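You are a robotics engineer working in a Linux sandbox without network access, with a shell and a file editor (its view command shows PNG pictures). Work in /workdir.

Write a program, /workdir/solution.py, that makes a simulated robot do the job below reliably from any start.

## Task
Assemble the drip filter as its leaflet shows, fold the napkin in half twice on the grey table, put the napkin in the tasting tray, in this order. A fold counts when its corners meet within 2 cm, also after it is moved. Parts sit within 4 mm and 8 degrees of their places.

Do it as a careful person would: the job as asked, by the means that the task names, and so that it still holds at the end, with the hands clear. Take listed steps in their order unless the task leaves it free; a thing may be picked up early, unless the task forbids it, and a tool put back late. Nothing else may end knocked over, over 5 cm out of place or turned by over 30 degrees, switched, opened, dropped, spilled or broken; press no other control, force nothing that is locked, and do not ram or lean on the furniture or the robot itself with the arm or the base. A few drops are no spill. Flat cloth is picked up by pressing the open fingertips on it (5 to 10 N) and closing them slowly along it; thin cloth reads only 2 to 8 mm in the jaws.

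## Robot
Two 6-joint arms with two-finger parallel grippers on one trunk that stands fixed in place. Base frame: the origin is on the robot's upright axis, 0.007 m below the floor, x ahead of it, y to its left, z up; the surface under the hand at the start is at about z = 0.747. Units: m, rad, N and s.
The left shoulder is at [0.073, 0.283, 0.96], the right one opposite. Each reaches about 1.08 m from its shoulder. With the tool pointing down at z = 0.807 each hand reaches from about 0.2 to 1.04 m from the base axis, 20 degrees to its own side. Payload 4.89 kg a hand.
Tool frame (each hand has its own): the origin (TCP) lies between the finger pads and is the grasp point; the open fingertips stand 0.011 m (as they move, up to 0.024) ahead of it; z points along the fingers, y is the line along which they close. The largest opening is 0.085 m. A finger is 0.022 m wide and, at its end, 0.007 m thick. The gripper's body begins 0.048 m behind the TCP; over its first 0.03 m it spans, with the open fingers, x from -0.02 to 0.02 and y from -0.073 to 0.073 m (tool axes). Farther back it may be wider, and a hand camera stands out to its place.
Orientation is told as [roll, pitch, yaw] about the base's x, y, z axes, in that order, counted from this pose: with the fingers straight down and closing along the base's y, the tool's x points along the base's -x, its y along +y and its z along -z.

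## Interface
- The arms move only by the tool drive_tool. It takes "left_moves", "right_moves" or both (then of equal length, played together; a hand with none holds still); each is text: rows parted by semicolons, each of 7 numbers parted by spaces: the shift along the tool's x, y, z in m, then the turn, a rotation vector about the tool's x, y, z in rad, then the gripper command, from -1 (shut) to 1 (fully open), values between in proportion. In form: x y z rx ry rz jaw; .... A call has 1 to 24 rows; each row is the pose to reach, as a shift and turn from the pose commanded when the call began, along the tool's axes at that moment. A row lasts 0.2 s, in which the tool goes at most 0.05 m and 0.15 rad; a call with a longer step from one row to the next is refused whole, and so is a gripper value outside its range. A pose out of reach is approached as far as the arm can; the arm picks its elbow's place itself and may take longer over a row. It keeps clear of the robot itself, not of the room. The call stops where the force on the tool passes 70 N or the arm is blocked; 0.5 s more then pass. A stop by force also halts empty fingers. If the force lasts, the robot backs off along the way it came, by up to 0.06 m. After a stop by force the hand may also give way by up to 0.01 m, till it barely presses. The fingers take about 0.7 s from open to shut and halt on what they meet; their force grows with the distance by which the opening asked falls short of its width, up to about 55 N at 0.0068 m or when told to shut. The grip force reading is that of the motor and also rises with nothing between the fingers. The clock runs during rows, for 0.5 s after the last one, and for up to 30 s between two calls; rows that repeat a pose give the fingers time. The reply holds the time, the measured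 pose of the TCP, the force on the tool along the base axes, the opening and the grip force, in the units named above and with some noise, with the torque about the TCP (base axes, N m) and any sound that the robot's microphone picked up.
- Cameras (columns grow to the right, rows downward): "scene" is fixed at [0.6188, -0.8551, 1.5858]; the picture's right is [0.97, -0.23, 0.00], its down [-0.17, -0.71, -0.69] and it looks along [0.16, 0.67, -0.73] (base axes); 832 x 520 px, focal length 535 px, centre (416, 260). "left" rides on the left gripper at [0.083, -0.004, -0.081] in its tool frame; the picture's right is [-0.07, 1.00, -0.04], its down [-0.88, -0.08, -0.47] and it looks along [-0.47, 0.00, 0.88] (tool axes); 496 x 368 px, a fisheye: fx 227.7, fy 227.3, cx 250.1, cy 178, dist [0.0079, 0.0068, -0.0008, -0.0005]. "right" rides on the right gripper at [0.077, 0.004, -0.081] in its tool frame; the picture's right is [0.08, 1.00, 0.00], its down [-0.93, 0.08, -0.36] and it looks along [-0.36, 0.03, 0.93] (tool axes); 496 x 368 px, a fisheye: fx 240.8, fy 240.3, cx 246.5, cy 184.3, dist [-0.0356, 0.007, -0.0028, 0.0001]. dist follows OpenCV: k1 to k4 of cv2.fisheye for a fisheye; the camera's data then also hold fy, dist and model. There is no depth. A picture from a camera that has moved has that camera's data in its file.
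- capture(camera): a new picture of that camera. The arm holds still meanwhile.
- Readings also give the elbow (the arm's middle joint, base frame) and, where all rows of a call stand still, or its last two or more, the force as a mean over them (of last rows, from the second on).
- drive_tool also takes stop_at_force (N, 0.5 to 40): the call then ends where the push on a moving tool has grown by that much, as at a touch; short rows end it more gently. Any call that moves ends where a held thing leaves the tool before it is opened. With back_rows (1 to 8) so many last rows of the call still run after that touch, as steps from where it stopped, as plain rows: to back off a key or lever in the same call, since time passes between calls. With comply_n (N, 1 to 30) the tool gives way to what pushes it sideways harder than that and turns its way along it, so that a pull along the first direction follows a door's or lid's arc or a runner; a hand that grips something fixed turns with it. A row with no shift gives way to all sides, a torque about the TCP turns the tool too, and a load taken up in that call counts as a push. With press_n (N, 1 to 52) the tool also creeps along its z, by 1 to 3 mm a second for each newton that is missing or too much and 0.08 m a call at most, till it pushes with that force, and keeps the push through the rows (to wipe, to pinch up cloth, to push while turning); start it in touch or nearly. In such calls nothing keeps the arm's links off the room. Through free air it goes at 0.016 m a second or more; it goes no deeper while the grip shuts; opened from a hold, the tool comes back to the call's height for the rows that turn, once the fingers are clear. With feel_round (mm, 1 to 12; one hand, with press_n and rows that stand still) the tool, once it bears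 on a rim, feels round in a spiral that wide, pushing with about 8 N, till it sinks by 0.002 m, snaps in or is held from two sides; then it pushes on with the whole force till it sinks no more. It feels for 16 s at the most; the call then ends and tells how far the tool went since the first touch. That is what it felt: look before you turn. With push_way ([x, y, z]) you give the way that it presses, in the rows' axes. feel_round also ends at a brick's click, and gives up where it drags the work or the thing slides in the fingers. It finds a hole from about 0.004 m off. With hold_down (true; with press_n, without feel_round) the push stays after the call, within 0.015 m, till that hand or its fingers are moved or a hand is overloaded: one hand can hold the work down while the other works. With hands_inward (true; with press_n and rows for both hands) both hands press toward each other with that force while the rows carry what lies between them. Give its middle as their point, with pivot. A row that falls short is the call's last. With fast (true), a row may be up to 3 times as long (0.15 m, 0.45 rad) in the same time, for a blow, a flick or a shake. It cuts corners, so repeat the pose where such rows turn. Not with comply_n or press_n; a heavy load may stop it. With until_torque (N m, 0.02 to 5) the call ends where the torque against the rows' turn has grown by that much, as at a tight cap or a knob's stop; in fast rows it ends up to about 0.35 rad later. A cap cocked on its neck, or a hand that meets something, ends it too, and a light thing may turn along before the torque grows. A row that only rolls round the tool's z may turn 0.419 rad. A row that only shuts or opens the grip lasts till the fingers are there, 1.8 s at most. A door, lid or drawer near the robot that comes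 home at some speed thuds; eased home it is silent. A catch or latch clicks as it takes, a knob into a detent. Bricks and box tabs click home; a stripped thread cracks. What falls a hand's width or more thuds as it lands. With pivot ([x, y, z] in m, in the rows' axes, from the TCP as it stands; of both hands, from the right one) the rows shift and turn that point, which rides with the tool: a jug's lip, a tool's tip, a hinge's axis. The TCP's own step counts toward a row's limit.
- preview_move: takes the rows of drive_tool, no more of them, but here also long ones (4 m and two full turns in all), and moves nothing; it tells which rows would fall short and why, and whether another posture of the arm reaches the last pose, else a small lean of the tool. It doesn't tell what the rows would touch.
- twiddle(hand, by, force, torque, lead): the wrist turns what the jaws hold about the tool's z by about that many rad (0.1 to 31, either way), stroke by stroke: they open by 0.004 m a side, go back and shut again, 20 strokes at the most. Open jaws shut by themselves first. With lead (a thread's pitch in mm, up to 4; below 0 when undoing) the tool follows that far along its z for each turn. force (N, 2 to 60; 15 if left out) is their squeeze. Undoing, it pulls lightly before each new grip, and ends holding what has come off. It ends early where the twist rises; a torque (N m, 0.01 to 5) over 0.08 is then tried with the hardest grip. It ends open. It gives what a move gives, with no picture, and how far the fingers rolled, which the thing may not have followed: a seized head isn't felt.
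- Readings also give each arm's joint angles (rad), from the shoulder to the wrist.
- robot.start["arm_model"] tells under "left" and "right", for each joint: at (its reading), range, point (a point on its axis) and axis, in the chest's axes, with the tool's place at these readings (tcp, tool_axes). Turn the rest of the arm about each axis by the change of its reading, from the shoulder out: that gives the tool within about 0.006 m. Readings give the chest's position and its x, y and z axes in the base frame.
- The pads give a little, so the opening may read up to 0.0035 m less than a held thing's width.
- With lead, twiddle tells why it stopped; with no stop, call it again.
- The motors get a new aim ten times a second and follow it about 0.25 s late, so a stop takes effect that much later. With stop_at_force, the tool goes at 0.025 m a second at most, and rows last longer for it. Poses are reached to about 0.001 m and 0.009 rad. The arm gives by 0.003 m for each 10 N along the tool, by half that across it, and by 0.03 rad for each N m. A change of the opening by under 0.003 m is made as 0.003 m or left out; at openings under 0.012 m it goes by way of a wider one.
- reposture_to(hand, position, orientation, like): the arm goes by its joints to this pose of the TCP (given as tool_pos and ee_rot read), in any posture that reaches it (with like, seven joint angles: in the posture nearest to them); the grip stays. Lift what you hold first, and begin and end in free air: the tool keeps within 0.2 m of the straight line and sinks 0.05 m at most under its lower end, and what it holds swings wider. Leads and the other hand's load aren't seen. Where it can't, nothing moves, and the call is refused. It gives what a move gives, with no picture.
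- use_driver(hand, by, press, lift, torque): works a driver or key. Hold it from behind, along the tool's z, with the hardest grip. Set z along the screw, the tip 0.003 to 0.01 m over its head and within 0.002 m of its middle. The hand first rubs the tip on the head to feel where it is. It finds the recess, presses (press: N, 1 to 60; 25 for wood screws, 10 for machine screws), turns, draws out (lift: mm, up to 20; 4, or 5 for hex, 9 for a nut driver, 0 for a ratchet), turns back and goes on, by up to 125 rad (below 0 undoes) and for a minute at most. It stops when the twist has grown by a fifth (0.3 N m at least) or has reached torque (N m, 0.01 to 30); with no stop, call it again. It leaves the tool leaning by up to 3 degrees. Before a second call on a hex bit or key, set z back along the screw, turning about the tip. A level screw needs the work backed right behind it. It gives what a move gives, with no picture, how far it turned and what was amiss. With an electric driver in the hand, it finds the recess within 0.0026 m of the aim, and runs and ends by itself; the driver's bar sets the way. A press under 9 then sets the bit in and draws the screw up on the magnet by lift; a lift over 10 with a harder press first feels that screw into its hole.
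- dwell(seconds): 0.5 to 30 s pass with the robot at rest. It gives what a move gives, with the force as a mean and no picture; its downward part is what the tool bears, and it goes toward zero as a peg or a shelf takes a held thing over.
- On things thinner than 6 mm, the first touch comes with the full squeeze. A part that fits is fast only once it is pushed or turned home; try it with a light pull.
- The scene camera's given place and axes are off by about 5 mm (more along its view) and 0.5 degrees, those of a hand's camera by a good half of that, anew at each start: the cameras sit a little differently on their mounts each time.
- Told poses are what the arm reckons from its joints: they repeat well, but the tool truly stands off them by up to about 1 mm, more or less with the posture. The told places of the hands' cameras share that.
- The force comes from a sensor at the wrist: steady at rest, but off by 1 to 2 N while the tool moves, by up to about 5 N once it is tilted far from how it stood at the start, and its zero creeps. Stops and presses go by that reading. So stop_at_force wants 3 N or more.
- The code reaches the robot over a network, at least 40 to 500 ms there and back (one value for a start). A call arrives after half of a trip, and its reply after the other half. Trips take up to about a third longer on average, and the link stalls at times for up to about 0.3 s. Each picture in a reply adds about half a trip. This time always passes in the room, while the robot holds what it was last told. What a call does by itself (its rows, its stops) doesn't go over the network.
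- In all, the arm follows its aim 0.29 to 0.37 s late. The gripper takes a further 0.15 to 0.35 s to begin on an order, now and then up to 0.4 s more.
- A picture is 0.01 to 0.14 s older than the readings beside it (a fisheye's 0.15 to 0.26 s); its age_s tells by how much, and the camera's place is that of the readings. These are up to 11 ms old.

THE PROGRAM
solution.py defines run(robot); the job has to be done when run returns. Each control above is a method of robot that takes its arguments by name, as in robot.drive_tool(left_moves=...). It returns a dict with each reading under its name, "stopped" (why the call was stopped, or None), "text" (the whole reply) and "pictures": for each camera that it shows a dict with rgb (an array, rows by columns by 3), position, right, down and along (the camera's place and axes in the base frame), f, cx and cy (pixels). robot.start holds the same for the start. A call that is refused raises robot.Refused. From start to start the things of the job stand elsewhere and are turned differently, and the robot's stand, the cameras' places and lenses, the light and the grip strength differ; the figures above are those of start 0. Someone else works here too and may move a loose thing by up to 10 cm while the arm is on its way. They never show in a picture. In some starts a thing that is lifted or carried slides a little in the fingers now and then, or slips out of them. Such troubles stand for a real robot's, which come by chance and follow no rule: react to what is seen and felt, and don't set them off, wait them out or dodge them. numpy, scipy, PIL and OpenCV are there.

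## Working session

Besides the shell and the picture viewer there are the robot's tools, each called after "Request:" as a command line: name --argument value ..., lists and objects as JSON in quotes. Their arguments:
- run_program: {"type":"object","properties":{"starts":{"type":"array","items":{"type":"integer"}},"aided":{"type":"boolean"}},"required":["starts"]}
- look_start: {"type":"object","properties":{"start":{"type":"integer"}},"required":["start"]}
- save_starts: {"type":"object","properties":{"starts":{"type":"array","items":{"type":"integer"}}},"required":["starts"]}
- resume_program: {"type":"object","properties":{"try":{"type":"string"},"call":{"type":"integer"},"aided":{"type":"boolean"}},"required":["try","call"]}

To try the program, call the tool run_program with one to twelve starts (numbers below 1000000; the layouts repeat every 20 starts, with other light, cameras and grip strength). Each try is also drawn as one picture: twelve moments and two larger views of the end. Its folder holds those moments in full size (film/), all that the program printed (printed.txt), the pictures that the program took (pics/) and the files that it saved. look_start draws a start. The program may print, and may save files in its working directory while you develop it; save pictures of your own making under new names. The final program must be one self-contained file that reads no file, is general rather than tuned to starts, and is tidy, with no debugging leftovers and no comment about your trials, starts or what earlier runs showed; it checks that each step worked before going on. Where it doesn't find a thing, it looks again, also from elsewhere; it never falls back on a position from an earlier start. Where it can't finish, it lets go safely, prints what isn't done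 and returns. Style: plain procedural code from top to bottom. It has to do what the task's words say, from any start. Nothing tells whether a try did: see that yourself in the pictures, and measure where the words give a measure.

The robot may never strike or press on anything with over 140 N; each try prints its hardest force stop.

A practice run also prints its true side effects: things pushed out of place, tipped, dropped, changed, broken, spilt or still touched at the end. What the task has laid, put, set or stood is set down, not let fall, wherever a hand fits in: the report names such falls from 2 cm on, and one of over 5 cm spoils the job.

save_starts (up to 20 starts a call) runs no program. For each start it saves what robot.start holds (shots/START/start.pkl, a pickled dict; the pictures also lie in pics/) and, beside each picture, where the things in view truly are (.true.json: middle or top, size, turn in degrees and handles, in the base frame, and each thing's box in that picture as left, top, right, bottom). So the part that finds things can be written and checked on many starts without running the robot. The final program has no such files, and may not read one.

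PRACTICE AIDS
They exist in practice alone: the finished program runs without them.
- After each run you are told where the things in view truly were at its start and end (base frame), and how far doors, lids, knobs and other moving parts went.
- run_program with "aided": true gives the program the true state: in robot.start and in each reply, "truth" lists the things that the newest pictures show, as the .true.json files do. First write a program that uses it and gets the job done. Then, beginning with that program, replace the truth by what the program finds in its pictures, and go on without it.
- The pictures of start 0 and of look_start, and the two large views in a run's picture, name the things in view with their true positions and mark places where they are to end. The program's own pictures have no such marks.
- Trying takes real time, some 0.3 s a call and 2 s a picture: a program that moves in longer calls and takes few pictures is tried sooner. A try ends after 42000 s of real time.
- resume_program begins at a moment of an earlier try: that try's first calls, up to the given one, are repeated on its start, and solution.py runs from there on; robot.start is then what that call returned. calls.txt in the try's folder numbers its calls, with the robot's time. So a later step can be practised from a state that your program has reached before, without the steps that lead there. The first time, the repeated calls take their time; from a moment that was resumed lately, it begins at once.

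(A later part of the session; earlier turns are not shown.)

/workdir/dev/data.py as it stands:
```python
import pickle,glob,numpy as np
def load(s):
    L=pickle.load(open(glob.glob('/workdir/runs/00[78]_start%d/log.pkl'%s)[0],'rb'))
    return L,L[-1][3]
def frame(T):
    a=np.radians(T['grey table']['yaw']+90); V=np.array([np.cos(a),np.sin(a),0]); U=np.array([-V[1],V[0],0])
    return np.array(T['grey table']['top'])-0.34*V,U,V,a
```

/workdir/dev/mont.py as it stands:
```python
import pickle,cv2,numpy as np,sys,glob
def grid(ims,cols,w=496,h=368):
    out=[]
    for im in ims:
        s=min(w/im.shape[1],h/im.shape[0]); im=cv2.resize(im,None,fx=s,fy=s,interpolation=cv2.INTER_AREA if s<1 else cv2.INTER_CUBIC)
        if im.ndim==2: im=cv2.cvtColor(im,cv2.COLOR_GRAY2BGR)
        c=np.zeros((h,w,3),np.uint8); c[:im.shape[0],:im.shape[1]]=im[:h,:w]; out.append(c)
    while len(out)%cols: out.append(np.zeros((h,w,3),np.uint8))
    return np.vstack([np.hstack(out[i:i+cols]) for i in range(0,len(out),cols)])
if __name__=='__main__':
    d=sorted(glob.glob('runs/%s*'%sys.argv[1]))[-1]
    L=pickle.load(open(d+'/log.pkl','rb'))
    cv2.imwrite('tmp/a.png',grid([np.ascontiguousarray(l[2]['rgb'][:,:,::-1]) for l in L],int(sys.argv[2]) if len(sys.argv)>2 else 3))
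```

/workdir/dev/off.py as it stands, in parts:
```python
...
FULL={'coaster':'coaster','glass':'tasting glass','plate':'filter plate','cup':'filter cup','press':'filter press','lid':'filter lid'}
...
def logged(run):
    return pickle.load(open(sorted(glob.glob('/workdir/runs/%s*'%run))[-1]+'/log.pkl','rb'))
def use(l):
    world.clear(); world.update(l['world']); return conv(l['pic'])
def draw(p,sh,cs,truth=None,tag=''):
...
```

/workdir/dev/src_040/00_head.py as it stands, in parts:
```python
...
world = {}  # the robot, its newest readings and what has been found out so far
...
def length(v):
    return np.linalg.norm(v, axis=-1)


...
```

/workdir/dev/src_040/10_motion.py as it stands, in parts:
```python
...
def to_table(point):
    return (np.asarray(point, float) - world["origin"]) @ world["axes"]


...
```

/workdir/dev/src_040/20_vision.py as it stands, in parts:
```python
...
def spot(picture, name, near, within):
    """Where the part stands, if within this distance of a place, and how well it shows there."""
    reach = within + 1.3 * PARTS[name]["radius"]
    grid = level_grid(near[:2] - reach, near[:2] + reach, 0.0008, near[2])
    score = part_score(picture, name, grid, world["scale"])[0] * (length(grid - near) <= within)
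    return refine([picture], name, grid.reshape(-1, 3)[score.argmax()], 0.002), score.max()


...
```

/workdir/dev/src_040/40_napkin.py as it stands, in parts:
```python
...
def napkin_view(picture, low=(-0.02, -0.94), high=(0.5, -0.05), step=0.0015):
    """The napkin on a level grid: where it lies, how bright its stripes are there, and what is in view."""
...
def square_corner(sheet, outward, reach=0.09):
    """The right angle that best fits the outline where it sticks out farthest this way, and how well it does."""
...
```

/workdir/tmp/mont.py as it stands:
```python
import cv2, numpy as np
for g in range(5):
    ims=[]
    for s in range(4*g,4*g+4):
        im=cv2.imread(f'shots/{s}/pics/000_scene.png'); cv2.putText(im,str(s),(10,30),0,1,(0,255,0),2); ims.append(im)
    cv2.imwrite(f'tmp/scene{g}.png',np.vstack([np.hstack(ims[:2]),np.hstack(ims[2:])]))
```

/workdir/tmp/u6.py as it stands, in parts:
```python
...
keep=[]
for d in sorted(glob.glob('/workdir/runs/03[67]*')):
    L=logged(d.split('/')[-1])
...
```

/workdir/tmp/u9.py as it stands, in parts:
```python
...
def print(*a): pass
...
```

```bash
cd /workdir && cat dev/ed.py dev/ft.sh dev/n.sh dev/res.py dev/fc.py dev/show.py dev/off.py; grep -n "cup" runs/040_start62/trace.txt | head -30 | cut -c1-220
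```

```text
def sub(path, old, new):
    s=open(path).read(); assert s.count(old)==1,(path,old[:40],s.count(old)); open(path,'w').write(s.replace(old,new))
def cut(path, start, end, new):
    s=open(path).read(); i=s.index(start); j=s.index(end,i) if end else len(s); open(path,'w').write(s[:i]+new+s[j:])
H,M,V,A,N,O,F,J=['/workdir/src/'+n+'.py' for n in '00_head 10_motion 20_vision 30_assembly 40_napkin 45_open 47_fold 50_main'.split()]
# bash dev/ft.sh NNN_startK markA markB [grep] : compact trace between marks
sed -n "/MARK $2 /,/MARK $3 /p" /workdir/runs/$1/trace.txt | grep -v " pic \|fly<\|drop_cloth" | grep "${4:-.}" | sed 's/ F\[[^]]*\]//g; s/<[a-z_<]*//; s/  */ /g; s/0\.\([0-9][0-9][0-9]\)[0-9] /.\1 /g; s/0\././g; s/, /,/g; s/stopped in.*force on the tool changed.*/touch/; s/^\([0-9]*\) [0-9]*s/\1/' | cut -c1-220
# bash dev/n.sh NNN_startK : napkin-phase prints
sed -n '/MARK serve/,$p' /workdir/runs/$1/trace.txt | grep "#\|Error\|held thing\|MARK" | grep -v "pinch<\|closer" | sed 's/^  # //; s/^\([0-9]*\) [0-9]*s \([^ ]*\) .*(\(.*\) hand).*held thing.*/LOST \1 \2 \3/; s/\(pinch\) \[[^]]*\]/\1/; s/^MARK \([^ ]*\) \([0-9]*\).*/@\1 \2/; s/\(own [0-9. ]*\)\[.*/\1/; s/\(0\.[0-9][0-9][0-9]\)[0-9]/\1/g' | tr '\n' ';' | sed 's/  */ /g; s/@/\n/g; s/0\././g'; echo
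# python3 dev/res.py NNN : one line of outcome per start
exec(open('/workdir/dev/off.py').read())
import re
def spread(c): return max(length(a-b) for a in c for b in c)*1000
for d in sorted(glob.glob('/workdir/runs/%s*'%sys.argv[1])):
    try: tr=open(d+'/trace.txt').read(); m=pickle.load(open(d+'/marks.pkl','rb'))
    except Exception as e: print(d,e); continue
    world.clear(); world.update(m['end'][1]); t=m['end'][2]
    seq=''.join({'l':'L','f':'F','p':'T'}.get(k[0],'') for k in m)
    lost=[x.split('<')[1].split(':')[-1] if 'bring' in x else x.split('<')[0] for x in re.findall(r'\d+s (\S+) .*held thing',tr) if not x.startswith('pinch')]
    s='%s %ss %s lost%s search%d miss%d high[%s] %s'%(d.split('_start')[1],re.findall(r' (\d+)s ',tr)[-1],seq,lost,len(re.findall('pic .*',tr)) and sum('search_again' in l['where'] for l in logged(d.split('/')[-1]))//7,len(re.findall(r'shut .*0\.0[,\]]',tr)),' '.join(re.findall(r'HIGH (\S+)',tr)),re.findall(r'cpu \d+',tr)[0])
    if t:
        P=[t[FULL[n]] for n in PARTS]
        s+=' | off %.0f tilt %d dz %s'%(1000*max(length(np.subtract(a['centre'],b['centre'])[:2]) for a,b in zip(P,P[1:])),max(p['tilt'] for p in P),' '.join('%.0f'%(1000*(to_table(p['centre'])[2]-p['size'][2]/2-PARTS[n]['foot']*world['scale'])) for n,p in zip(PARTS,P)))
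        s+=' | spread %.0f tray %s'%(spread(np.array(t['napkin']['own_corners'])),np.round(1000*(to_table(t['napkin']['centre'])-to_table(t['tasting tray'].get('top') or t['tasting tray']['centre']))[:2]))
    print(s,*re.findall(r'Giving up.*|\w+Error.*',tr))
# python3 dev/fc.py NNN : true corner mismatch at each napkin view after a fold
exec(open('/workdir/dev/off.py').read())
import re
for d in sorted(glob.glob('/workdir/runs/%s*'%sys.argv[1])):
    m=pickle.load(open(d+'/marks.pkl','rb')); keys=list(m); out=[]
    L=logged(d.split('/')[-1])
    for k,k2 in zip(keys,keys[1:]):
        if k[0] in 'fp' and m[k2][0]-m[k][0]>20:
            l=[l for l in L if m[k][0]<l['call']<=m[k2][0]][-1]; use(l)
            c=to_table(l['truth']['napkin']['own_corners'])*1000
            if l['truth']['napkin']['lies_open']>.4:
                prs=min(([(0,1),(2,3)],[(0,3),(1,2)]),key=lambda p:sum(length(c[a]-c[b]) for a,b in p))
                prs=sorted([(a,b) if c[a,2]>=c[b,2] else (b,a) for a,b in prs],key=lambda p:-c[p[0],1])
                out.append('%s '%k[0].upper()+' '.join('%d-%d %s'%(a,b,np.round(c[a]-c[b]).astype(int).tolist()) for a,b in prs))
            else: out.append(k[0].upper()+' '+str(np.round(c-[*c[c[:,2].argmin(),:2],0]).astype(int).tolist()))
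    print(d.split('start')[-1],' | '.join(out).replace(', ',','))
# python3 dev/show.py RUNDIRGLOB cols i j k ...  -> tmp/a.png
import sys,glob,pickle,cv2,numpy as np
sys.path.insert(0,'/workdir/dev'); from mont import grid
d=sorted(glob.glob('/workdir/runs/%s*'%sys.argv[1]))[-1]
fs=sorted(glob.glob(d+'/pics/*.png')); fs=[f for f in fs if '/000_' not in f]
L=pickle.load(open(d+'/log.pkl','rb'))
ids=[int(i) for i in sys.argv[3:]] or range(len(L))
ims=[]
for i in ids:
    im=np.ascontiguousarray(L[i]['pic']['rgb'][:,:,::-1]); cv2.putText(im,'%d %s'%(i,L[i]['where'][-30:]),(5,15),0,.45,(0,255,255)); ims.append(im)
cv2.imwrite('/workdir/tmp/a.png',grid(ims,int(sys.argv[2])))
# offline loader: exec's src/*.py into this namespace and converts logged pictures
import glob,sys,pickle,time
sys.path.insert(0,'/workdir/dev')
for _f in sorted(glob.glob('/workdir/src/*.py')): exec(compile(open(_f).read(),_f,'exec'))
from mont import grid as montage
import data
FULL={'coaster':'coaster','glass':'tasting glass','plate':'filter plate','cup':'filter cup','press':'filter press','lid':'filter lid'}
def conv(p):
    p=dict(p); p.setdefault('tool',p.get('R')); p['log']=np.log(p['rgb'].astype(np.float32)+8); return p
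def fresh(z):
    world.clear(); world.update(origin=np.array([0,0,z]),axes=np.eye(3),mounts={h:np.zeros(6) for h in HANDS},things={},shoulders={'left':np.array([.06,.42,.96]),'right':np.array([.06,-.42,.96])})
def logged(run):
    return pickle.load(open(sorted(glob.glob('/workdir/runs/%s*'%run))[-1]+'/log.pkl','rb'))
def use(l):
    world.clear(); world.update(l['world']); return conv(l['pic'])
def draw(p,sh,cs,truth=None,tag=''):
    g=sh['grid']; v,seen=plan_view(p,g)
    im=np.uint8(np.clip(np.exp(v)-8,0,255)*(0.5+0.5*seen[...,None]))[...,::-1].copy()
    im[...,0]=np.maximum(im[...,0],np.uint8(np.clip(sh['stripes']/.25,0,1)*255))
    k=sh['step']/0.0013*max(1,0.5/(g.shape[0]*sh['step'])); im=cv2.resize(im[::-1,::-1],None,fx=k,fy=k)
    px=lambda q:tuple(int(x) for x in ((g[-1,-1,:2]-q[:2])/sh['step']*k+k/2)[::-1])
    if sh['cloth'].any():
        for q in outline(sh)[::4]: cv2.circle(im,px(q),0,(0,0,0))
    for c in cs:
        for w in c['ways']: cv2.line(im,px(c['tip']),px(c['tip']+.025*w),(0,255,255))
        cv2.putText(im,'%.2f'%c['own'],px(c['tip']),0,.45,(255,255,255))
    if truth and 'napkin' in truth:
        for q in to_table(truth['napkin']['own_corners']): cv2.circle(im,px(q),3,(0,255,0))
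    cv2.putText(im,tag,(3,12),0,.5,(0,255,255)); return im
159:  # cup seen 0.8 0.81
160:142 256s take:cup<bring:cup<stack L [ 0.1547 -0.3695  0.0957] g0.0728 F[0.3, -0.2, 0.5]  
161:143 257s take:cup<bring:cup<stack L [ 0.155  -0.3714  0.0789] g0.0728 F[-0.1, -0.1, 0.5]  
162:144 260s feel_down<take:cup<bring L [ 0.1557 -0.3715  0.0399] g0.0728 F[-0.2, -0.3, 0.7]  
163:145 261s work_fingers<take:cup<bring L [ 0.1559 -0.3716  0.0445] g0.0576 F[0.1, -0.1, -0.3]  
164:146 263s take:cup<bring:cup<stack L [ 0.1557 -0.3713  0.0434] g0.0568 F[0.2, 0.0, 0.2]  
165:147 264s bring:cup<stack:cup<assemble L [ 0.1555 -0.3715  0.056 ] g0.0568 F[0.0, 0.5, -0.4]  
166:148 268s glide<bring:cup<stack L [ 0.2912 -0.0759  0.1521] g0.0568 F[-0.4, -0.7, -0.2]  
168:150 273s glide<bring:cup<stack L [ 0.1544 -0.3711  0.064 ] g0.0568 F[0.2, 0.1, -0.2]  
169:151 274s seat:cup<bring:cup<stack L [ 0.156  -0.3712  0.064 ] g0.0568 F[0.0, 0.0, -0.7]  
170:152 275s feel_down<seat:cup<bring L [ 0.1559 -0.3714  0.0559] g0.0568 F[-0.1, 0.0, 0.4]  stopped in row 5 (left hand): the force on the tool changed by as much as was asked; the commanded pose now lies on the row's l
171:153 276s feel_down<seat:cup<bring L [ 0.1558 -0.3715  0.0556] g0.0568 F[-0.3, -0.2, 1.4]  stopped in row 3 (left hand): the force on the tool changed by as much as was asked; the commanded pose now lies on the row's 
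173:154 277s let_go:cup<bring:cup<stack L [ 0.1558 -0.3714  0.0563] g0.0568 F[0.1, -0.2, 0.4]  
174:155 279s work_fingers<let_go:cup<bring L [ 0.156  -0.3716  0.0524] g0.0740 F[-0.1, 0.2, 1.0]  
175:156 280s let_go:cup<bring:cup<stack L [ 0.1553 -0.3711  0.1115] g0.0740 F[-0.1, 0.0, -0.1]  
176:157 281s let_go:cup<bring:cup<stack L [ 0.1553 -0.3712  0.1116] g0.0740 F[0.1, -0.1, 0.2]  
198:  # cup seen 0.6 0.82
199:179 335s take:cup<bring:cup<stack L [ 0.1547 -0.3706  0.0966] g0.0732 F[-0.2, -0.3, 0.2]  
200:180 336s take:cup<bring:cup<stack L [ 0.1546 -0.3706  0.0789] g0.0732 F[-0.5, -0.5, 0.7]  
201:181 339s feel_down<take:cup<bring L [ 0.1557 -0.3707  0.0392] g0.0732 F[-0.5, 0.1, 0.6]  
202:182 340s work_fingers<take:cup<bring L [ 0.1555 -0.3714  0.044 ] g0.0576 F[-0.2, -0.2, -0.1]  
203:183 341s take:cup<bring:cup<stack L [ 0.1555 -0.3714  0.044 ] g0.0564 F[-0.3, -0.1, 0.0]  
204:184 342s bring:cup<stack:cup<assemble L [ 0.1556 -0.3712  0.0559] g0.0564 F[0.2, 0.2, -0.9]  
205:185 347s glide<bring:cup<stack L [ 0.2895 -0.0752  0.1542] g0.0564 F[-0.2, -0.1, 0.2]  
207:187 351s glide<bring:cup<stack L [ 0.1554 -0.3716  0.0634] g0.0564 F[0.4, 0.0, -0.2]  
208:188 352s seat:cup<bring:cup<stack L [ 0.1555 -0.3715  0.0634] g0.0564 F[0.5, 0.1, -0.4]  
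209:189 355s feel_down<seat:cup<bring L [ 0.1559 -0.3711  0.0441] g0.0564 F[-0.4, -0.2, 1.4]  stopped in row 9 (left hand): the force on the tool changed by as much as was asked; the commanded pose now lies on the row's 
211:190 356s let_go:cup<bring:cup<stack L [ 0.156  -0.3711  0.0449] g0.0564 F[0.1, 0.1, 0.6]  
212:191 357s work_fingers<let_go:cup<bring L [ 0.1561 -0.3711  0.0406] g0.0748 F[0.1, -0.1, 0.7]  
213:192 359s let_go:cup<bring:cup<stack L [ 0.1557 -0.3711  0.0997] g0.0748 F[0.2, 0.1, -0.6]  
```

```bash
cd /workdir && sed -n 100,180p runs/040_start62/trace.txt | cut -c1-150 | grep "pic\|#"; grep "pic.*bring:cup" runs/040_start62/trace.txt | head -5
```

```text
94 pic 23 left look<look<take
  # put 0.1
103 pic 24 left look<look<sight
  # coaster seen 1.0 0.92
105 pic 25 left look<look<sight
  # glass seen 0.6 0.45
113 pic 26 left look<look<bring
  # HIGH 0.0
120 pic 27 left look<look<sight
  # glass seen 1.4 0.54
122 pic 28 left look<look<sight
  # plate seen 1.5 0.75
129 pic 29 left look<look<take
132 pic 30 left look<look<bring
  # HIGH 0.1
139 pic 31 left look<look<sight
  # plate seen 0.4 0.66
141 pic 32 left look<look<sight
  # cup seen 0.8 0.81
149 pic 33 left look<look<bring
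  # put 12.2
160 pic 34 right look<look<view_from
```

```bash
cd /workdir && cat > tmp/v1.py <<'E'
exec(open('/workdir/dev/off.py').read())
# scores of stack_stands over all runs 036..040
for d in sorted(glob.glob('/workdir/runs/03[67]*')+glob.glob('/workdir/runs/040*')):
    L=logged(d.split('/')[-1]); out=[]
    for i,l in enumerate(L):
        if l['where'].startswith('bring'):
            p=use(l)
            out.append('%d %s '%(i,l['where'].split('<')[0][6:])+','.join('%.2f'%spot(p,b,world['feet'][b],0.004)[1] for b in world['stacked']).replace('0.','.'))
    print(d[-2:],' | '.join(out[:8]))
E
python3 tmp/v1.py; python3 dev/show.py 040_start62 3 30 31 33
```

```text
40 16 glass .70 | 19 plate .43,.19 | 22 cup .26,.26,.48 | 25 press .22,.17,.37,.45 | 37 lid .28,.27,.46,.51,.09
42 16 glass .13 | 28 glass .66 | 32 plate .32,.21 | 35 cup .27,.21,.36 | 38 press .23,.17,.34,.47 | 41 lid .29,.22,.40,.36,.04
44 21 glass .71 | 24 plate .38,.15 | 27 cup .25,.20,.37 | 30 press .21,.16,.34,.43 | 33 lid .24,.24,.43,.36,.14
54 19 glass .67 | 23 plate .29,.22 | 28 cup .18,.21,.38 | 31 press .12,.15,.36,.47 | 34 lid .17,.19,.38,.37,.09
41 19 glass .60 | 23 plate .28,.23 | 26 cup .26,.21,.35 | 31 press .23,.13,.25,.49 | 34 lid .32,.17,.35,.45,.04
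43 16 glass .71 | 21 plate .49,.22 | 24 cup .25,.23,.47 | 27 press .19,.12,.33,.43 | 30 lid .35,.22,.46,.38,.07
45 16 glass .68 | 20 plate .31,.20 | 23 cup .22,.22,.42 | 26 press .16,.11,.25,.48 | 29 lid .28,.18,.40,.41,.17
46 14 glass .68 | 17 plate .36,.17 | 20 cup .24,.21,.37 | 23 press .20,.12,.35,.47 | 26 lid .27,.17,.40,.52,.03
47 16 glass .66 | 19 plate .49,.20 | 22 cup .30,.23,.39 | 25 press .22,.15,.30,.50 | 28 lid .31,.22,.41,.45,.04
48 16 glass .62 | 20 plate .33,.20 | 23 cup .26,.20,.34 | 26 press .23,.15,.35,.45 | 29 lid .27,.24,.41,.44,.05
49 19 glass .66 | 23 plate .36,.23 | 36 cup .25,.20,.35 | 39 press .20,.13,.32,.44 | 44 lid .22,.20,.40,.44,.06
50 23 glass .57 | 30 plate .28,.18 | 33 cup .27,.21,.34 | 36 press .14,.13,.34,.49 | 39 lid .28,.27,.43,.41,.09
51 16 glass .64 | 21 glass .67 | 25 plate .35,.21 | 28 cup .25,.24,.40 | 31 press .22,.12,.29,.45 | 34 lid .28,.22,.37,.39,.04
52 24 glass .71 | 27 plate .40,.18 | 30 cup .33,.24,.40 | 33 press .27,.19,.38,.52 | 36 lid .36,.27,.46,.40,.08
53 16 glass .63 | 19 plate .33,.20 | 22 cup .27,.18,.39 | 27 press .18,.12,.33,.51 | 30 lid .31,.17,.42,.44,.05
55 19 glass .68 | 22 plate .36,.19 | 27 cup .24,.24,.43 | 32 press .25,.17,.35,.46 | 35 lid .29,.24,.46,.49,.14
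56 21 glass .64 | 24 plate .39,.19 | 29 plate .38,.17 | 34 cup .27,.24,.43 | 37 press .22,.15,.33,.47 | 40 lid .30,.19,.43,.48,.09
57 18 glass .68 | 22 plate .32,.19 | 25 cup .24,.24,.43 | 28 press .23,.12,.33,.48 | 31 lid .25,.18,.42,.49,.01
58 16 glass .64 | 19 plate .43,.20 | 24 cup .25,.24,.44 | 27 press .23,.16,.36,.50 | 30 lid .27,.21,.46,.41,.15
59 25 glass .55 | 29 plate .31,.18 | 32 cup .26,.19,.41 | 35 press .23,.15,.29,.48 | 38 lid .32,.22,.42,.50,.06
60 22 glass .63 | 25 plate .35,.17 | 30 plate .29,.20 | 33 cup .23,.19,.37 | 36 press .19,.12,.38,.53 | 39 lid .25,.18,.44,.49,.02
62 26 glass .65 | 30 plate .36,.24 | 33 cup .00,.06,.05 | 42 cup .00,.05,.07 | 51 cup .00,.04,.07 | 60 cup .00,.04,.09 | 69 cup .00,.05,.04 | 78 cup .00,.04,.07
67 16 glass .69 | 19 plate .51,.22 | 22 cup .28,.23,.39 | 25 press .28,.19,.34,.48 | 28 lid .30,.24,.42,.41,.13
70 27 glass .65 | 34 plate .36,.21 | 37 cup .26,.23,.43 | 40 press .23,.14,.31,.49 | 43 lid .28,.18,.36,.48,.04
```

View /workdir/tmp/a.png

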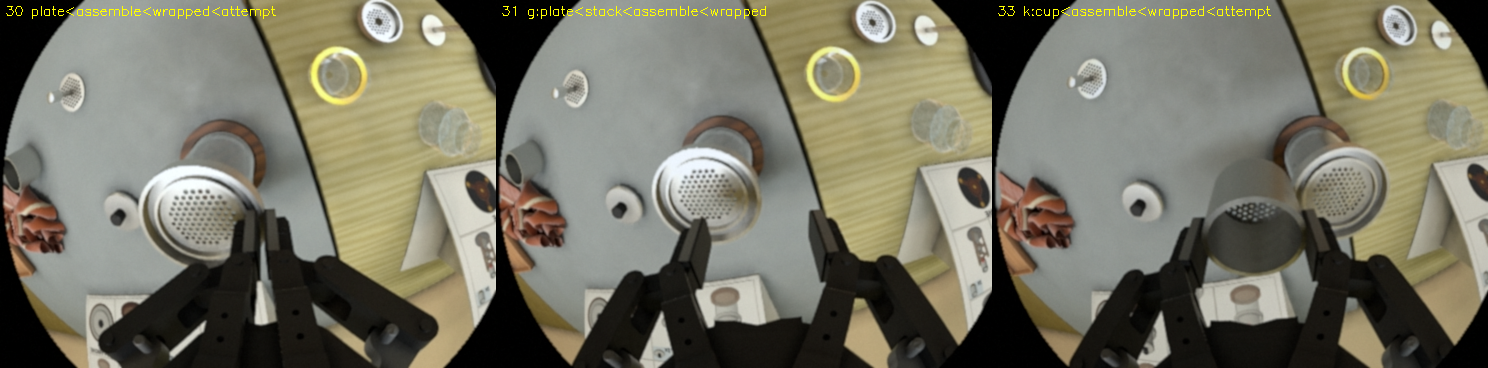

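```bash
cd /workdir && cat > tmp/v2.py <<'E'
exec(open('/workdir/dev/off.py').read())
# list sudden moves of parts not held
for d in sorted(glob.glob('/workdir/runs/03[67]*')+glob.glob('/workdir/runs/040*')):
    L=logged(d.split('/')[-1]); out=[]; prev={}
    for i,l in enumerate(L):
        world.clear(); world.update(L[-1]['world'])
        for n,t in l['truth'].items():
            c=t.get('centre') or t.get('top')
            if c is None: continue
            c=to_table(c)
            short={v:k for k,v in FULL.items()}.get(n,n)
            if n in prev and length((c-prev[n])[:2])>0.015 and (':'+short) not in l['where'] and not (n=='napkin' and 'stack' not in l['where'] and 'survey' not in l['where']):
                out.append('%d %s %s %s->%s'%(i,short,l['where'].split('<')[1][:12],np.round(prev[n]*100)[:2],np.round(c*100)[:2]))
            prev[n]=c
    print(d[-2:],' | '.join(out[:8]).replace('.',''))
E
python3 tmp/v2.py; sed -n 155,170p runs/040_start62/trace.txt | cut -c1-150
```

```text
40 6 knurled dome nut survey_views [11 31]->[ 5 38] | 29 knurled dome nut survey_views [ 5 38]->[11 31] | 32 knurled dome nut survey_views [11 31]->[ 5 38] | 40 knurled dome nut lay_out [ 5 38]->[11 31] | 42 knurled dome nut see_napkin [11 31]->[ 5 38] | 54 knurled dome nut genexpr> [ 5 38]->[11 31] | 58 knurled dome nut see_napkin [11 31]->[ 5 38] | 60 knurled dome nut genexpr> [ 5 38]->[11 31]
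42 3 tower pillar survey_views [14 37]->[17 28] | 4 tower pillar survey_views [17 28]->[14 37] | 5 tower pillar survey_views [14 37]->[17 28] | 6 knurled dome nut survey_views [ 5 38]->[ 5 31] | 16 coaster stack:glass [29 -8]->[32 -0] | 17 glass survey_views [29 -7]->[ 20 -28] | 17 knurled dome nut survey_views [ 5 31]->[ 5 38] | 17 tower pillar survey_views [17 28]->[14 37]
44 38 tower pillar see_napkin [16 28]->[15 35] | 41 tower pillar see_napkin [15 35]->[16 28] | 45 tower pillar see_napkin [16 28]->[15 35] | 47 tower pillar lay_out [15 35]->[17 42] | 48 tower pillar see_napkin [17 42]->[15 35] | 58 tower pillar lay_out [15 35]->[16 28] | 59 tower pillar see_napkin [16 28]->[15 35] | 61 tower pillar genexpr> [15 35]->[16 28]
54 2 tower pillar  [14 25]->[12 34] | 2 knurled dome nut  [ 8 30]->[ 4 35] | 6 tower pillar survey_views [12 34]->[14 25] | 12 tower pillar bring:coaste [14 25]->[12 34] | 14 tower pillar bring:coaste [12 34]->[14 25] | 33 knurled dome nut bring:lid [ 4 35]->[ 8 30] | 39 tower pillar see_napkin [14 25]->[12 34]
41 2 plate  [  5 -20]->[  7 -12] | 2 tower pillar  [14 25]->[16 35] | 2 knurled dome nut  [ 6 33]->[ 9 38] | 6 tower pillar survey_views [16 35]->[14 25] | 6 knurled dome nut survey_views [ 9 38]->[ 6 33] | 12 knurled dome nut bring:coaste [ 6 33]->[ 9 38] | 22 knurled dome nut bring:plate [ 9 38]->[ 6 33] | 28 knurled dome nut bring:press [ 6 33]->[ 9 38]
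43 30 napkin stack:lid [ 19 -51]->[ 19 -48] | 32 tower pillar see_napkin [15 23]->[16 39] | 34 tower pillar lay_out [16 39]->[15 23] | 35 tower pillar see_napkin [15 23]->[16 39] | 42 tower pillar genexpr> [16 39]->[15 23] | 44 tower pillar see_napkin [15 23]->[16 39]
45 6 knurled dome nut survey_views [ 3 24]->[ 4 33] | 12 knurled dome nut bring:coaste [ 4 33]->[ 3 24] | 31 knurled dome nut see_napkin [ 3 24]->[ 4 33] | 32 knurled dome nut lay_out [ 4 33]->[ 3 24] | 34 knurled dome nut see_napkin [ 3 24]->[ 4 33] | 35 knurled dome nut fold_over [ 4 33]->[ 3 24] | 39 knurled dome nut see_napkin [ 3 24]->[ 4 33] | 41 knurled dome nut genexpr> [ 4 33]->[ 3 24]
46 3 tower pillar survey_views [16 27]->[10 28] | 4 tower pillar survey_views [10 28]->[16 27] | 47 tower pillar lay_out [16 27]->[10 28] | 49 tower pillar see_napkin [10 28]->[16 27] | 50 tower pillar lay_out [16 27]->[10 28] | 52 tower pillar see_napkin [10 28]->[16 27] | 53 tower pillar fold_over [16 27]->[10 28] | 57 tower pillar see_napkin [10 28]->[16 27]
47 
48 2 knurled dome nut  [ 5 23]->[ 8 37] | 2 tower pillar  [11 25]->[15 29] | 3 tower pillar survey_views [15 29]->[11 25] | 4 tower pillar survey_views [11 25]->[15 29] | 5 tower pillar survey_views [15 29]->[11 25] | 6 knurled dome nut survey_views [ 8 37]->[ 5 23] | 31 knurled dome nut see_napkin [ 5 23]->[ 8 37] | 31 tower pillar see_napkin [11 25]->[15 29]
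49 2 knurled dome nut  [ 7 25]->[ 5 37] | 6 knurled dome nut survey_views [ 5 37]->[ 7 25] | 43 knurled dome nut bring:lid [ 7 25]->[ 5 37] | 46 knurled dome nut see_napkin [ 5 37]->[ 7 25]
50 3 tower pillar survey_views [18 29]->[10 40] | 6 tower pillar survey_views [10 40]->[18 29] | 12 tower pillar survey_views [18 29]->[10 40] | 15 tower pillar survey_views [10 40]->[18 29] | 26 tower pillar bring:plate [18 29]->[10 40] | 28 tower pillar bring:plate [10 40]->[18 29] | 41 tower pillar see_napkin [18 29]->[15 35] | 42 tower pillar lay_out [15 35]->[18 29]
51 2 lid  [  7 -17]->[  9 -11] | 3 tower pillar survey_views [13 36]->[16 26] | 4 tower pillar survey_views [16 26]->[13 36] | 5 tower pillar survey_views [13 36]->[16 26] | 6 knurled dome nut survey_views [ 9 33]->[ 3 26] | 27 knurled dome nut bring:cup [ 3 26]->[ 9 33] | 36 tower pillar see_napkin [16 26]->[13 36] | 37 tower pillar  [13 36]->[16 26]
52 29 knurled dome nut bring:cup [ 4 33]->[12 27] | 38 knurled dome nut see_napkin [12 27]->[ 4 33]
53 3 tower pillar survey_views [16 31]->[ 9 28] | 4 tower pillar survey_views [ 9 28]->[16 31] | 5 tower pillar survey_views [16 31]->[ 9 28] | 6 knurled dome nut survey_views [ 4 33]->[ 5 23] | 32 knurled dome nut see_napkin [ 5 23]->[ 4 33] | 32 tower pillar see_napkin [ 9 28]->[16 31] | 34 knurled dome nut  [ 4 33]->[ 5 23] | 35 knurled dome nut see_napkin [ 5 23]->[ 4 33]
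55 2 tower pillar  [ 9 34]->[ 9 41] | 5 tower pillar survey_views [ 9 41]->[ 9 34] | 6 knurled dome nut survey_views [ 7 23]->[ 4 35] | 6 tower pillar survey_views [ 9 34]->[19 26] | 10 knurled dome nut bring:coaste [ 4 35]->[ 7 23] | 10 tower pillar bring:coaste [19 26]->[ 9 41] | 13 knurled dome nut bring:coaste [ 7 23]->[ 4 35] | 13 tower pillar bring:coaste [ 9 41]->[19 26]
56 2 knurled dome nut  [ 7 25]->[ 7 36] | 2 tower pillar  [16 34]->[11 38] | 6 tower pillar survey_views [11 38]->[17 26] | 15 tower pillar bring:coaste [17 26]->[16 34] | 17 tower pillar bring:coaste [16 34]->[17 26] | 21 knurled dome nut stack:glass [ 7 36]->[ 7 25] | 33 knurled dome nut bring:cup [ 7 25]->[ 7 36] | 34 knurled dome nut stack:cup [ 7 36]->[ 7 25]
57 3 tower pillar survey_views [18 27]->[13 28] | 5 knurled dome nut survey_views [ 8 37]->[ 3 27] | 18 tower pillar stack:glass [13 28]->[18 27] | 20 tower pillar bring:plate [18 27]->[13 28] | 33 knurled dome nut see_napkin [ 3 27]->[ 8 37] | 33 tower pillar see_napkin [13 28]->[18 27] | 36 knurled dome nut see_napkin [ 8 37]->[ 3 27] | 37 knurled dome nut  [ 3 27]->[ 8 37]
58 2 knurled dome nut  [ 6 25]->[ 4 34] | 3 tower pillar survey_views [15 32]->[12 35] | 6 tower pillar survey_views [12 35]->[15 32] | 18 knurled dome nut bring:plate [ 4 34]->[ 6 25] | 21 knurled dome nut bring:cup [ 6 25]->[ 4 34] | 26 knurled dome nut bring:press [ 4 34]->[ 6 25] | 32 knurled dome nut see_napkin [ 6 25]->[ 4 34] | 34 knurled dome nut  [ 4 34]->[ 6 25]
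59 6 knurled dome nut survey_views [ 9 32]->[ 4 29] | 14 knurled dome nut survey_views [ 4 29]->[ 9 32] | 17 knurled dome nut survey_views [ 9 32]->[ 4 29] | 40 tower pillar see_napkin [17 25]->[15 34] | 40 knurled dome nut see_napkin [ 4 29]->[ 9 32] | 41 tower pillar  [15 34]->[17 25] | 42 knurled dome nut  [ 9 32]->[ 4 29] | 43 tower pillar see_napkin [17 25]->[15 34]
60 6 knurled dome nut survey_views [11 31]->[ 5 38] | 11 knurled dome nut survey_views [ 5 38]->[11 31] | 14 knurled dome nut survey_views [11 31]->[ 5 38] | 42 knurled dome nut  [ 5 38]->[11 31] | 44 knurled dome nut see_napkin [11 31]->[ 5 38] | 50 knurled dome nut  [ 5 38]->[11 31] | 52 knurled dome nut see_napkin [11 31]->[ 5 38] | 53 knurled dome nut fold_over [ 5 38]->[11 31]
62 3 tower pillar survey_views [14 37]->[17 29] | 4 tower pillar survey_views [17 29]->[14 37] | 5 tower pillar survey_views [14 37]->[17 29] | 6 knurled dome nut survey_views [ 4 38]->[ 4 32] | 15 knurled dome nut survey_views [ 4 32]->[ 4 38] | 18 knurled dome nut survey_views [ 4 38]->[ 4 32] | 33 coaster stack:cup [29 -8]->[32 -2] | 33 glass stack:cup [29 -8]->[32 -1]
67 
70 3 tower pillar survey_views [18 29]->[10 40] | 6 tower pillar survey_views [10 40]->[18 29] | 11 tower pillar survey_views [18 29]->[10 40] | 14 tower pillar survey_views [10 40]->[18 29] | 30 tower pillar bring:plate [18 29]->[10 40] | 32 tower pillar bring:plate [10 40]->[18 29] | 45 tower pillar see_napkin [18 29]->[15 35] | 49 tower pillar  [15 35]->[18 29]
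139 pic 31 left look<look<sight
  # plate seen 0.4 0.66
140 255s glide<fly<bring L [ 0.1546 -0.37    0.0953] g0.0728 F[0.1, 0.0, 0.4]  
141 pic 32 left look<look<sight
  # cup seen 0.8 0.81
142 256s take:cup<bring:cup<stack L [ 0.1547 -0.3695  0.0957] g0.0728 F[0.3, -0.2, 0.5]  
143 257s take:cup<bring:cup<stack L [ 0.155  -0.3714  0.0789] g0.0728 F[-0.1, -0.1, 0.5]  
144 260s feel_down<take:cup<bring L [ 0.1557 -0.3715  0.0399] g0.0728 F[-0.2, -0.3, 0.7]  
145 261s work_fingers<take:cup<bring L [ 0.1559 -0.3716  0.0445] g0.0576 F[0.1, -0.1, -0.3]  
146 263s take:cup<bring:cup<stack L [ 0.1557 -0.3713  0.0434] g0.0568 F[0.2, 0.0, 0.2]  
147 264s bring:cup<stack:cup<assemble L [ 0.1555 -0.3715  0.056 ] g0.0568 F[0.0, 0.5, -0.4]  
148 268s glide<bring:cup<stack L [ 0.2912 -0.0759  0.1521] g0.0568 F[-0.4, -0.7, -0.2]  
149 pic 33 left look<look<bring
150 273s glide<bring:cup<stack L [ 0.1544 -0.3711  0.064 ] g0.0568 F[0.2, 0.1, -0.2]  
151 274s seat:cup<bring:cup<stack L [ 0.156  -0.3712  0.064 ] g0.0568 F[0.0, 0.0, -0.7]  
152 275s feel_down<seat:cup<bring L [ 0.1559 -0.3714  0.0559] g0.0568 F[-0.1, 0.0, 0.4]  stopped in row 5 (left hand): the force on the tool changed b
```

```bash
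cd /workdir && sed -i "s/if c is None: continue/if c is None or n in ('tower pillar','knurled dome nut'): continue/" tmp/v2.py && python3 tmp/v2.py | grep "|\|>" ; grep -il "someone\|moved" runs/040_start62/*.txt; ls runs/040_start62 runs/040_start62/film; sed -n 140,152p runs/040_start62/calls.txt | cut -c1-200
```

```text
42 16 coaster stack:glass [29 -8]->[32 -0] | 17 glass survey_views [29 -7]->[ 20 -28]
41 2 plate  [  5 -20]->[  7 -12]
43 30 napkin stack:lid [ 19 -51]->[ 19 -48]
51 2 lid  [  7 -17]->[  9 -11]
62 33 coaster stack:cup [29 -8]->[32 -2] | 33 glass stack:cup [29 -8]->[32 -1] | 33 plate stack:cup [29 -8]->[32 -1] | 34 cup survey_views [29 -8]->[ 15 -37] | 43 cup survey_views [29 -8]->[ 16 -37] | 52 cup survey_views [29 -8]->[ 15 -37] | 61 cup survey_views [29 -8]->[ 15 -37] | 70 cup survey_views [29 -8]->[ 15 -37]
runs/040_start62:
calls.txt
film
film.png
log.pkl
marks.pkl
pics
printed.txt
solution.py
trace.txt

runs/040_start62/film:
00_0s.png
01_44s.png
02_83s.png
03_126s.png
04_190s.png
05_261s.png
06_324s.png
07_449s.png
08_624s.png
09_814s.png
10_906s.png
11_1046s.png
140 254.8 s drive_tool
141 254.9 s capture
142 255.9 s drive_tool
143 256.8 s drive_tool
144 260.1 s drive_tool
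145 261.4 s drive_tool
146 262.7 s drive_tool
147 263.8 s drive_tool
148 268.1 s drive_tool
149 268.2 s capture
150 272.7 s drive_tool
151 273.6 s drive_tool
152 275.3 s drive_tool
```

```bash
cd /workdir; python3 dev/fc.py 040 | cut -c1-900; bash dev/n.sh 040_start67 | cut -c1-400
```

```text
51 F 1-0 [-1,-1,1] 2-3 [-7,4,4] | F [[5,4,5],[5,4,6],[0,0,0],[3,10,1]] | P [[0,2,9],[2,1,9],[0,0,6],[-2,9,6]]
52 F 1-0 [11,-299,4] 2-3 [-15,-322,0] | F 0-1 [16,310,0] 3-2 [-7,318,11] | F 0-1 [-11,312,7] 2-3 [-15,-326,0] | F 0-1 [9,320,0] 3-2 [-8,321,18] | F 0-3 [5,4,3] 1-2 [8,12,1] | F [[-4,7,4],[0,0,1],[-6,-2,1],[3,4,3]] | P [[0,6,8],[0,0,6],[-8,-2,6],[6,1,9]]
53 F 1-2 [332,13,0] 3-0 [-320,-11,2] | F 2-3 [-16,325,1] 1-0 [-23,334,1] | F 1-2 [-1,-2,3] 0-3 [-2,-1,1] | F [[0,0,1],[2,1,6],[0,3,3],[2,2,2]] | P [[0,0,6],[3,-4,11],[1,-1,8],[2,0,7]]
55 F 0-1 [15,246,4] 3-2 [7,254,12] | F 3-2 [7,27,2] 0-1 [-10,2,0] | F 2-3 [320,-26,6] 1-0 [295,-9,13] | F 2-3 [-3,-7,2] 0-1 [-19,-8,6] | F [[0,0,3],[-4,9,12],[5,-5,13],[-3,1,13]] | P [[0,0,7],[-2,3,18],[5,-8,16],[0,-6,16]]
56 F 2-3 [3,1,3] 1-0 [0,9,6] | F [[1,7,2],[0,0,1],[3,6,6],[4,2,2]] | P [[0,4,9],[0,0,5],[6,2,10],[7,-1,8]]
57 F 1-2 [-2,327,0] 3-0 [12,-318,3] | F 1-0 [-4,-4,2] 2-3 [-8,3,0] | F [[-2,8,3],[0,3,3],[0,0,2],[0,1,3]] | P [[-2,5,8],[0,0,8],[0,0,6],[-1,1,7]]
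58 F 3-0 [-5,0,4] 2-1 [-2,-1,1] | F [[5,7,3],[4,1,2],[0,0,1],[4,2,6]] | P [[6,3,7],[2,0,6],[0,0,5],[5,-2,10]]
59 F 0-1 [9,-325,0] 3-2 [16,-315,21] | F 1-2 [328,-2,2] 3-0 [-326,7,13] | F 2-1 [5,-2,1] 3-0 [-3,10,2] | F [[-2,-1,1],[1,2,2],[3,6,4],[0,0,0]] | P [[-3,-3,6],[3,0,7],[5,3,8],[0,0,5]]
60 F 3-2 [-8,326,6] 1-0 [26,-302,32] | F 2-3 [-7,-5,0] 1-0 [1,7,1] | F [[-1,-2,7],[0,0,5],[-3,2,7],[-4,7,7]] | P [[-2,-3,10],[0,0,9],[1,-2,11],[-1,4,11]]
62 
67 F 1-2 [62,191,75] 0-3 [278,-82,7] | F 3-0 [-17,314,5] 2-1 [-11,324,3] | F 2-3 [-7,-9,7] 1-0 [-4,3,2] | F [[0,0,1],[-2,1,1],[2,3,12],[-3,10,4]] | P [[0,0,5],[5,16,5],[7,-5,17],[2,2,11]]
70 F 3-0 [-7,-7,5] 2-1 [9,1,17] | F [[1,2,9],[9,-7,10],[0,0,0],[9,-5,10]] | P [[2,2,14],[7,-8,13],[0,0,5],[10,-6,13]]

serve_napkin0 156;edge .223 straight .955 own .69 .53 ;
lay_out0 159;area .038 merit .13 r [ .134 -.580] .94 l [ .181 -.4 ] .00;right pinch 1.5;left pinch 1.5;stretch .175 -> .357;edge .133 straight .557 own .53 1.00 ;
lay_out1 187;area .051 merit .78 r [ .306 -.641] .61 l [ .11 -.494] .99;right pinch 2.4;left pinch 2.0;stretch .193 -> .201;edge .195 straight .999 own 1.00 .68 ;
lay_out2 215;area .057 merit 1.01 r [ .337 -.306] .71 l [ .046 -.321] .98;right pinch 1.5;left pinch 2.0;stretch .255 -> .291;edge .327 straight .997 own 1.00 1.00 ;side .324;
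fold_over0 245;edge .331 straight .990 own 1.00 1.00 ;shut [.001, .001];edge .254 straight .832 own .97 1.00 ;
lay_out3 273;area .044 merit .08 r [ .064 -.156] .63;right pinch .9;slide in;edge .239 straight .980 own 1.00 .78 ;side .294;
lay_out4 294;area .073 merit .10 r [ .243 -.309] .90;right pinch 1.1;edge .016 straight .827 own .26 .59 ;
lay_out5 310;area .033 merit .40 r [ .316 -.617] .29 l [ .057 -.394] .75;right pinch 2.4;left pinch 2.0;stretch .281 -> .340;edge .278 straight .983 own .24 .70 ;
lay_out6 338;area .039 merit .33 r [ .139 -.489] .26 l [ .294 -.263] .03;right pinch 1.5;left pinch .0;left pinch 1.5;stretch .224 -> .276;edge .329 straight .993 own 1.00 1.00 ;side .312;
fold_over1 371;edge .330 straight .989 own 1.00 1.00 ;shut [.001, .001];edge .324 straight .999 own .97 1.00 ;edge .329 straight .997 own 1.00 1.00 ;side .324;
fold_over2 405;edge .329 straight .995 own 1.00 1.00 ;shut [.001, .001];edge .327 straight 1.000 own 1.00 1.00 ;sides [.325 .156 .325 .153] of .164 .329 area .96;sides [.153 .325 .156 .325] of .164 .329 area .96;
fold_over3 438;edge .157 straight 1.000 own 1.00 1.00 ;shut [.002, .002];edge .168 straight 1.000 own 1.00 1.00 ;sides [.163 .159 .159 .162] of .164 .164 area .98;
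put_in_tray0 471;edge .163 straight .999 own 1.00 1.00 ;shut [.003];sides [.157 .158 .158 .163] of .164 .164 area .95;
end 496;
```

```bash
cd /workdir && bash dev/n.sh 040_start59 | cut -c1-330 | head -16; cat dev/fq.py
```

```text
serve_napkin0 184;edge .175 straight .954 own .57 .92 ;
lay_out0 187;area .034 merit .51 r [ .135 -.569] 1.00 l [ .332 -.451 ] .97;right pinch 1.4;left pinch .0;left pinch 1.4;stretch .185 -> .303;edge .329 straight .998 own 1.00 .88 ;side .309;
fold_over0 222;edge .331 straight .997 own 1.00 .81 ;shut [.001, .001];edge .334 straight .998 own .95 .84 ;edge .343 straight .991 own .87 .87 ;side .321;
fold_over1 255;edge .349 straight .969 own .86 .76 ;edge .343 straight .990 own .87 .85 ;side .321;
fold_over2 262;edge .348 straight .969 own .86 .78 ;edge .342 straight .990 own .88 .86 ;side .321;
fold_over3 269;edge .349 straight .968 own .85 .78 ;edge .342 straight .992 own .88 .87 ;side .321;
fold_over4 276;edge .349 straight .968 own .86 .76 ;edge .343 straight .991 own .88 .88 ;side .321;
lay_out1 283;area .107 merit 1.15 r [ .379 -.574 ] .94 l [ .364 -.251] .86;right pinch .0;right pinch 1.4;left pinch .0;left pinch 1.4;stretch .279 -> .286;edge .342 straight .994 own .88 .89 ;side .321;
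fold_over5 320;edge .348 straight .974 own .87 .82 ;edge .342 straight .993 own .88 .88 ;side .321;
fold_over6 329;edge .348 straight .974 own .86 .80 ;edge .341 straight .994 own .87 .89 ;side .321;
fold_over7 338;edge .348 straight .974 own .86 .80 ;edge .341 straight .993 own .88 .88 ;side .321;
fold_over8 347;edge .348 straight .973 own .87 .81 ;edge .341 straight .993 own .88 .88 ;side .321;
fold_over9 356;edge .349 straight .973 own .87 .82 ;edge .342 straight .993 own .88 .88 ;side .321;
lay_out2 365;area .099 merit .71 r [ .329 -.582] .91 l [ .349 -.263] .81;right pinch 1.4;left pinch 2.2;stretch .281 -> .303;edge .345 straight .989 own .89 .86 ;side .321;
fold_over10 394;edge .351 straight .964 own .87 .77 ;edge .344 straight .989 own .89 .87 ;side .321;
# python3 dev/fq.py NNN... : per fold: held width, trailing width/skew/offset, corner heights, movement of the lower corners, result
import re,glob,sys,numpy as np
for a in sys.argv[1:]:
 for d in sorted(glob.glob('/workdir/runs/%s*'%a)):
  tr=open(d+'/trace.txt').read()
  for seg in tr.split('MARK ')[1:]:
    if not seg.startswith('fold_over') or 'lay_edge_on' not in seg: continue
    es=re.findall(r'# edge (\S+) straight (\S+) own (\S+) (\S+) \[ *(\S+) +(\S+?) *\] \[ *(\S+) +(\S+?) *\]',seg[:seg.rindex('lay_edge_on')])
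    es=np.array(es,float); h,t=es[0],es[-1]
    C=lambda pat:np.array(eval(re.findall(pat+r'.*? C(\[\[.*?\]\])',seg)[-1]))
    s='%s held %.3f trail %.3f st %.3f own %.2f %.2f x %.0f skew %+.0f off %+.0f'%(d[-11:],h[0],t[0],t[1],t[2],t[3],500*(t[4]+t[6]),1000*(t[4]-t[6]),500*(t[5]+t[7])+410)
    if ' C[[' in seg:
      b,e=C('carry_edge<trailing'),C('lay_edge_on')
      lo=sorted(np.argsort(b[:,2])[:2],key=lambda i:-b[i,1]); hi=sorted(np.argsort(b[:,2])[2:],key=lambda i:-b[i,1])
      s+=' z %s moved %s err %s'%(b[lo,2].tolist(),(e-b)[lo,:2].tolist(),(e[hi]-e[lo]).tolist())
      if h[0]>.25: s+=' seen %s'%np.round(t[4:].reshape(2,2)*1000-b[lo,:2]).astype(int).tolist()
    print(s.replace(', ',',').replace('0.','.'))
```

```bash
cd /workdir && cat > tmp/v3.py <<'E'
exec(open('/workdir/dev/off.py').read())
L=logged('040_start59'); ims=[]
ids=[i for i,l in enumerate(L) if 250<l['call']<262]
print([(i,L[i]['where']) for i in ids])
for i in ids[:3]:
    l=L[i]; p=use(l); t=to_table(p['tcp'])
    sh=napkin_view(p,(-0.02,-0.7),(0.45,-0.15)) if 'see_' in l['where'] else napkin_view(p,t[:2]-.14,t[:2]+.14,.001)
    cs=[square_corner(sh,.75*np.pi,.07),square_corner(sh,-.75*np.pi,.07)]
    ims.append(cv2.resize(draw(p,sh,cs,l['truth']),(496,450)))
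for i in ids[:3]: ims.append(cv2.copyMakeBorder(L[i]['pic']['rgb'][...,::-1],0,82,0,0,0))
cv2.imwrite('/workdir/tmp/a.png',montage(ims,3))
E
python3 tmp/v3.py
```

```text
[(48, 'view_from<see_napkin<serve_napkin<wrapped<attempt'), (49, 'slide_out_by_corners<fold_over<wrapped<serve_napkin<wrapped'), (50, 'slide_out_by_corners<fold_over<wrapped<serve_napkin<wrapped')]
```

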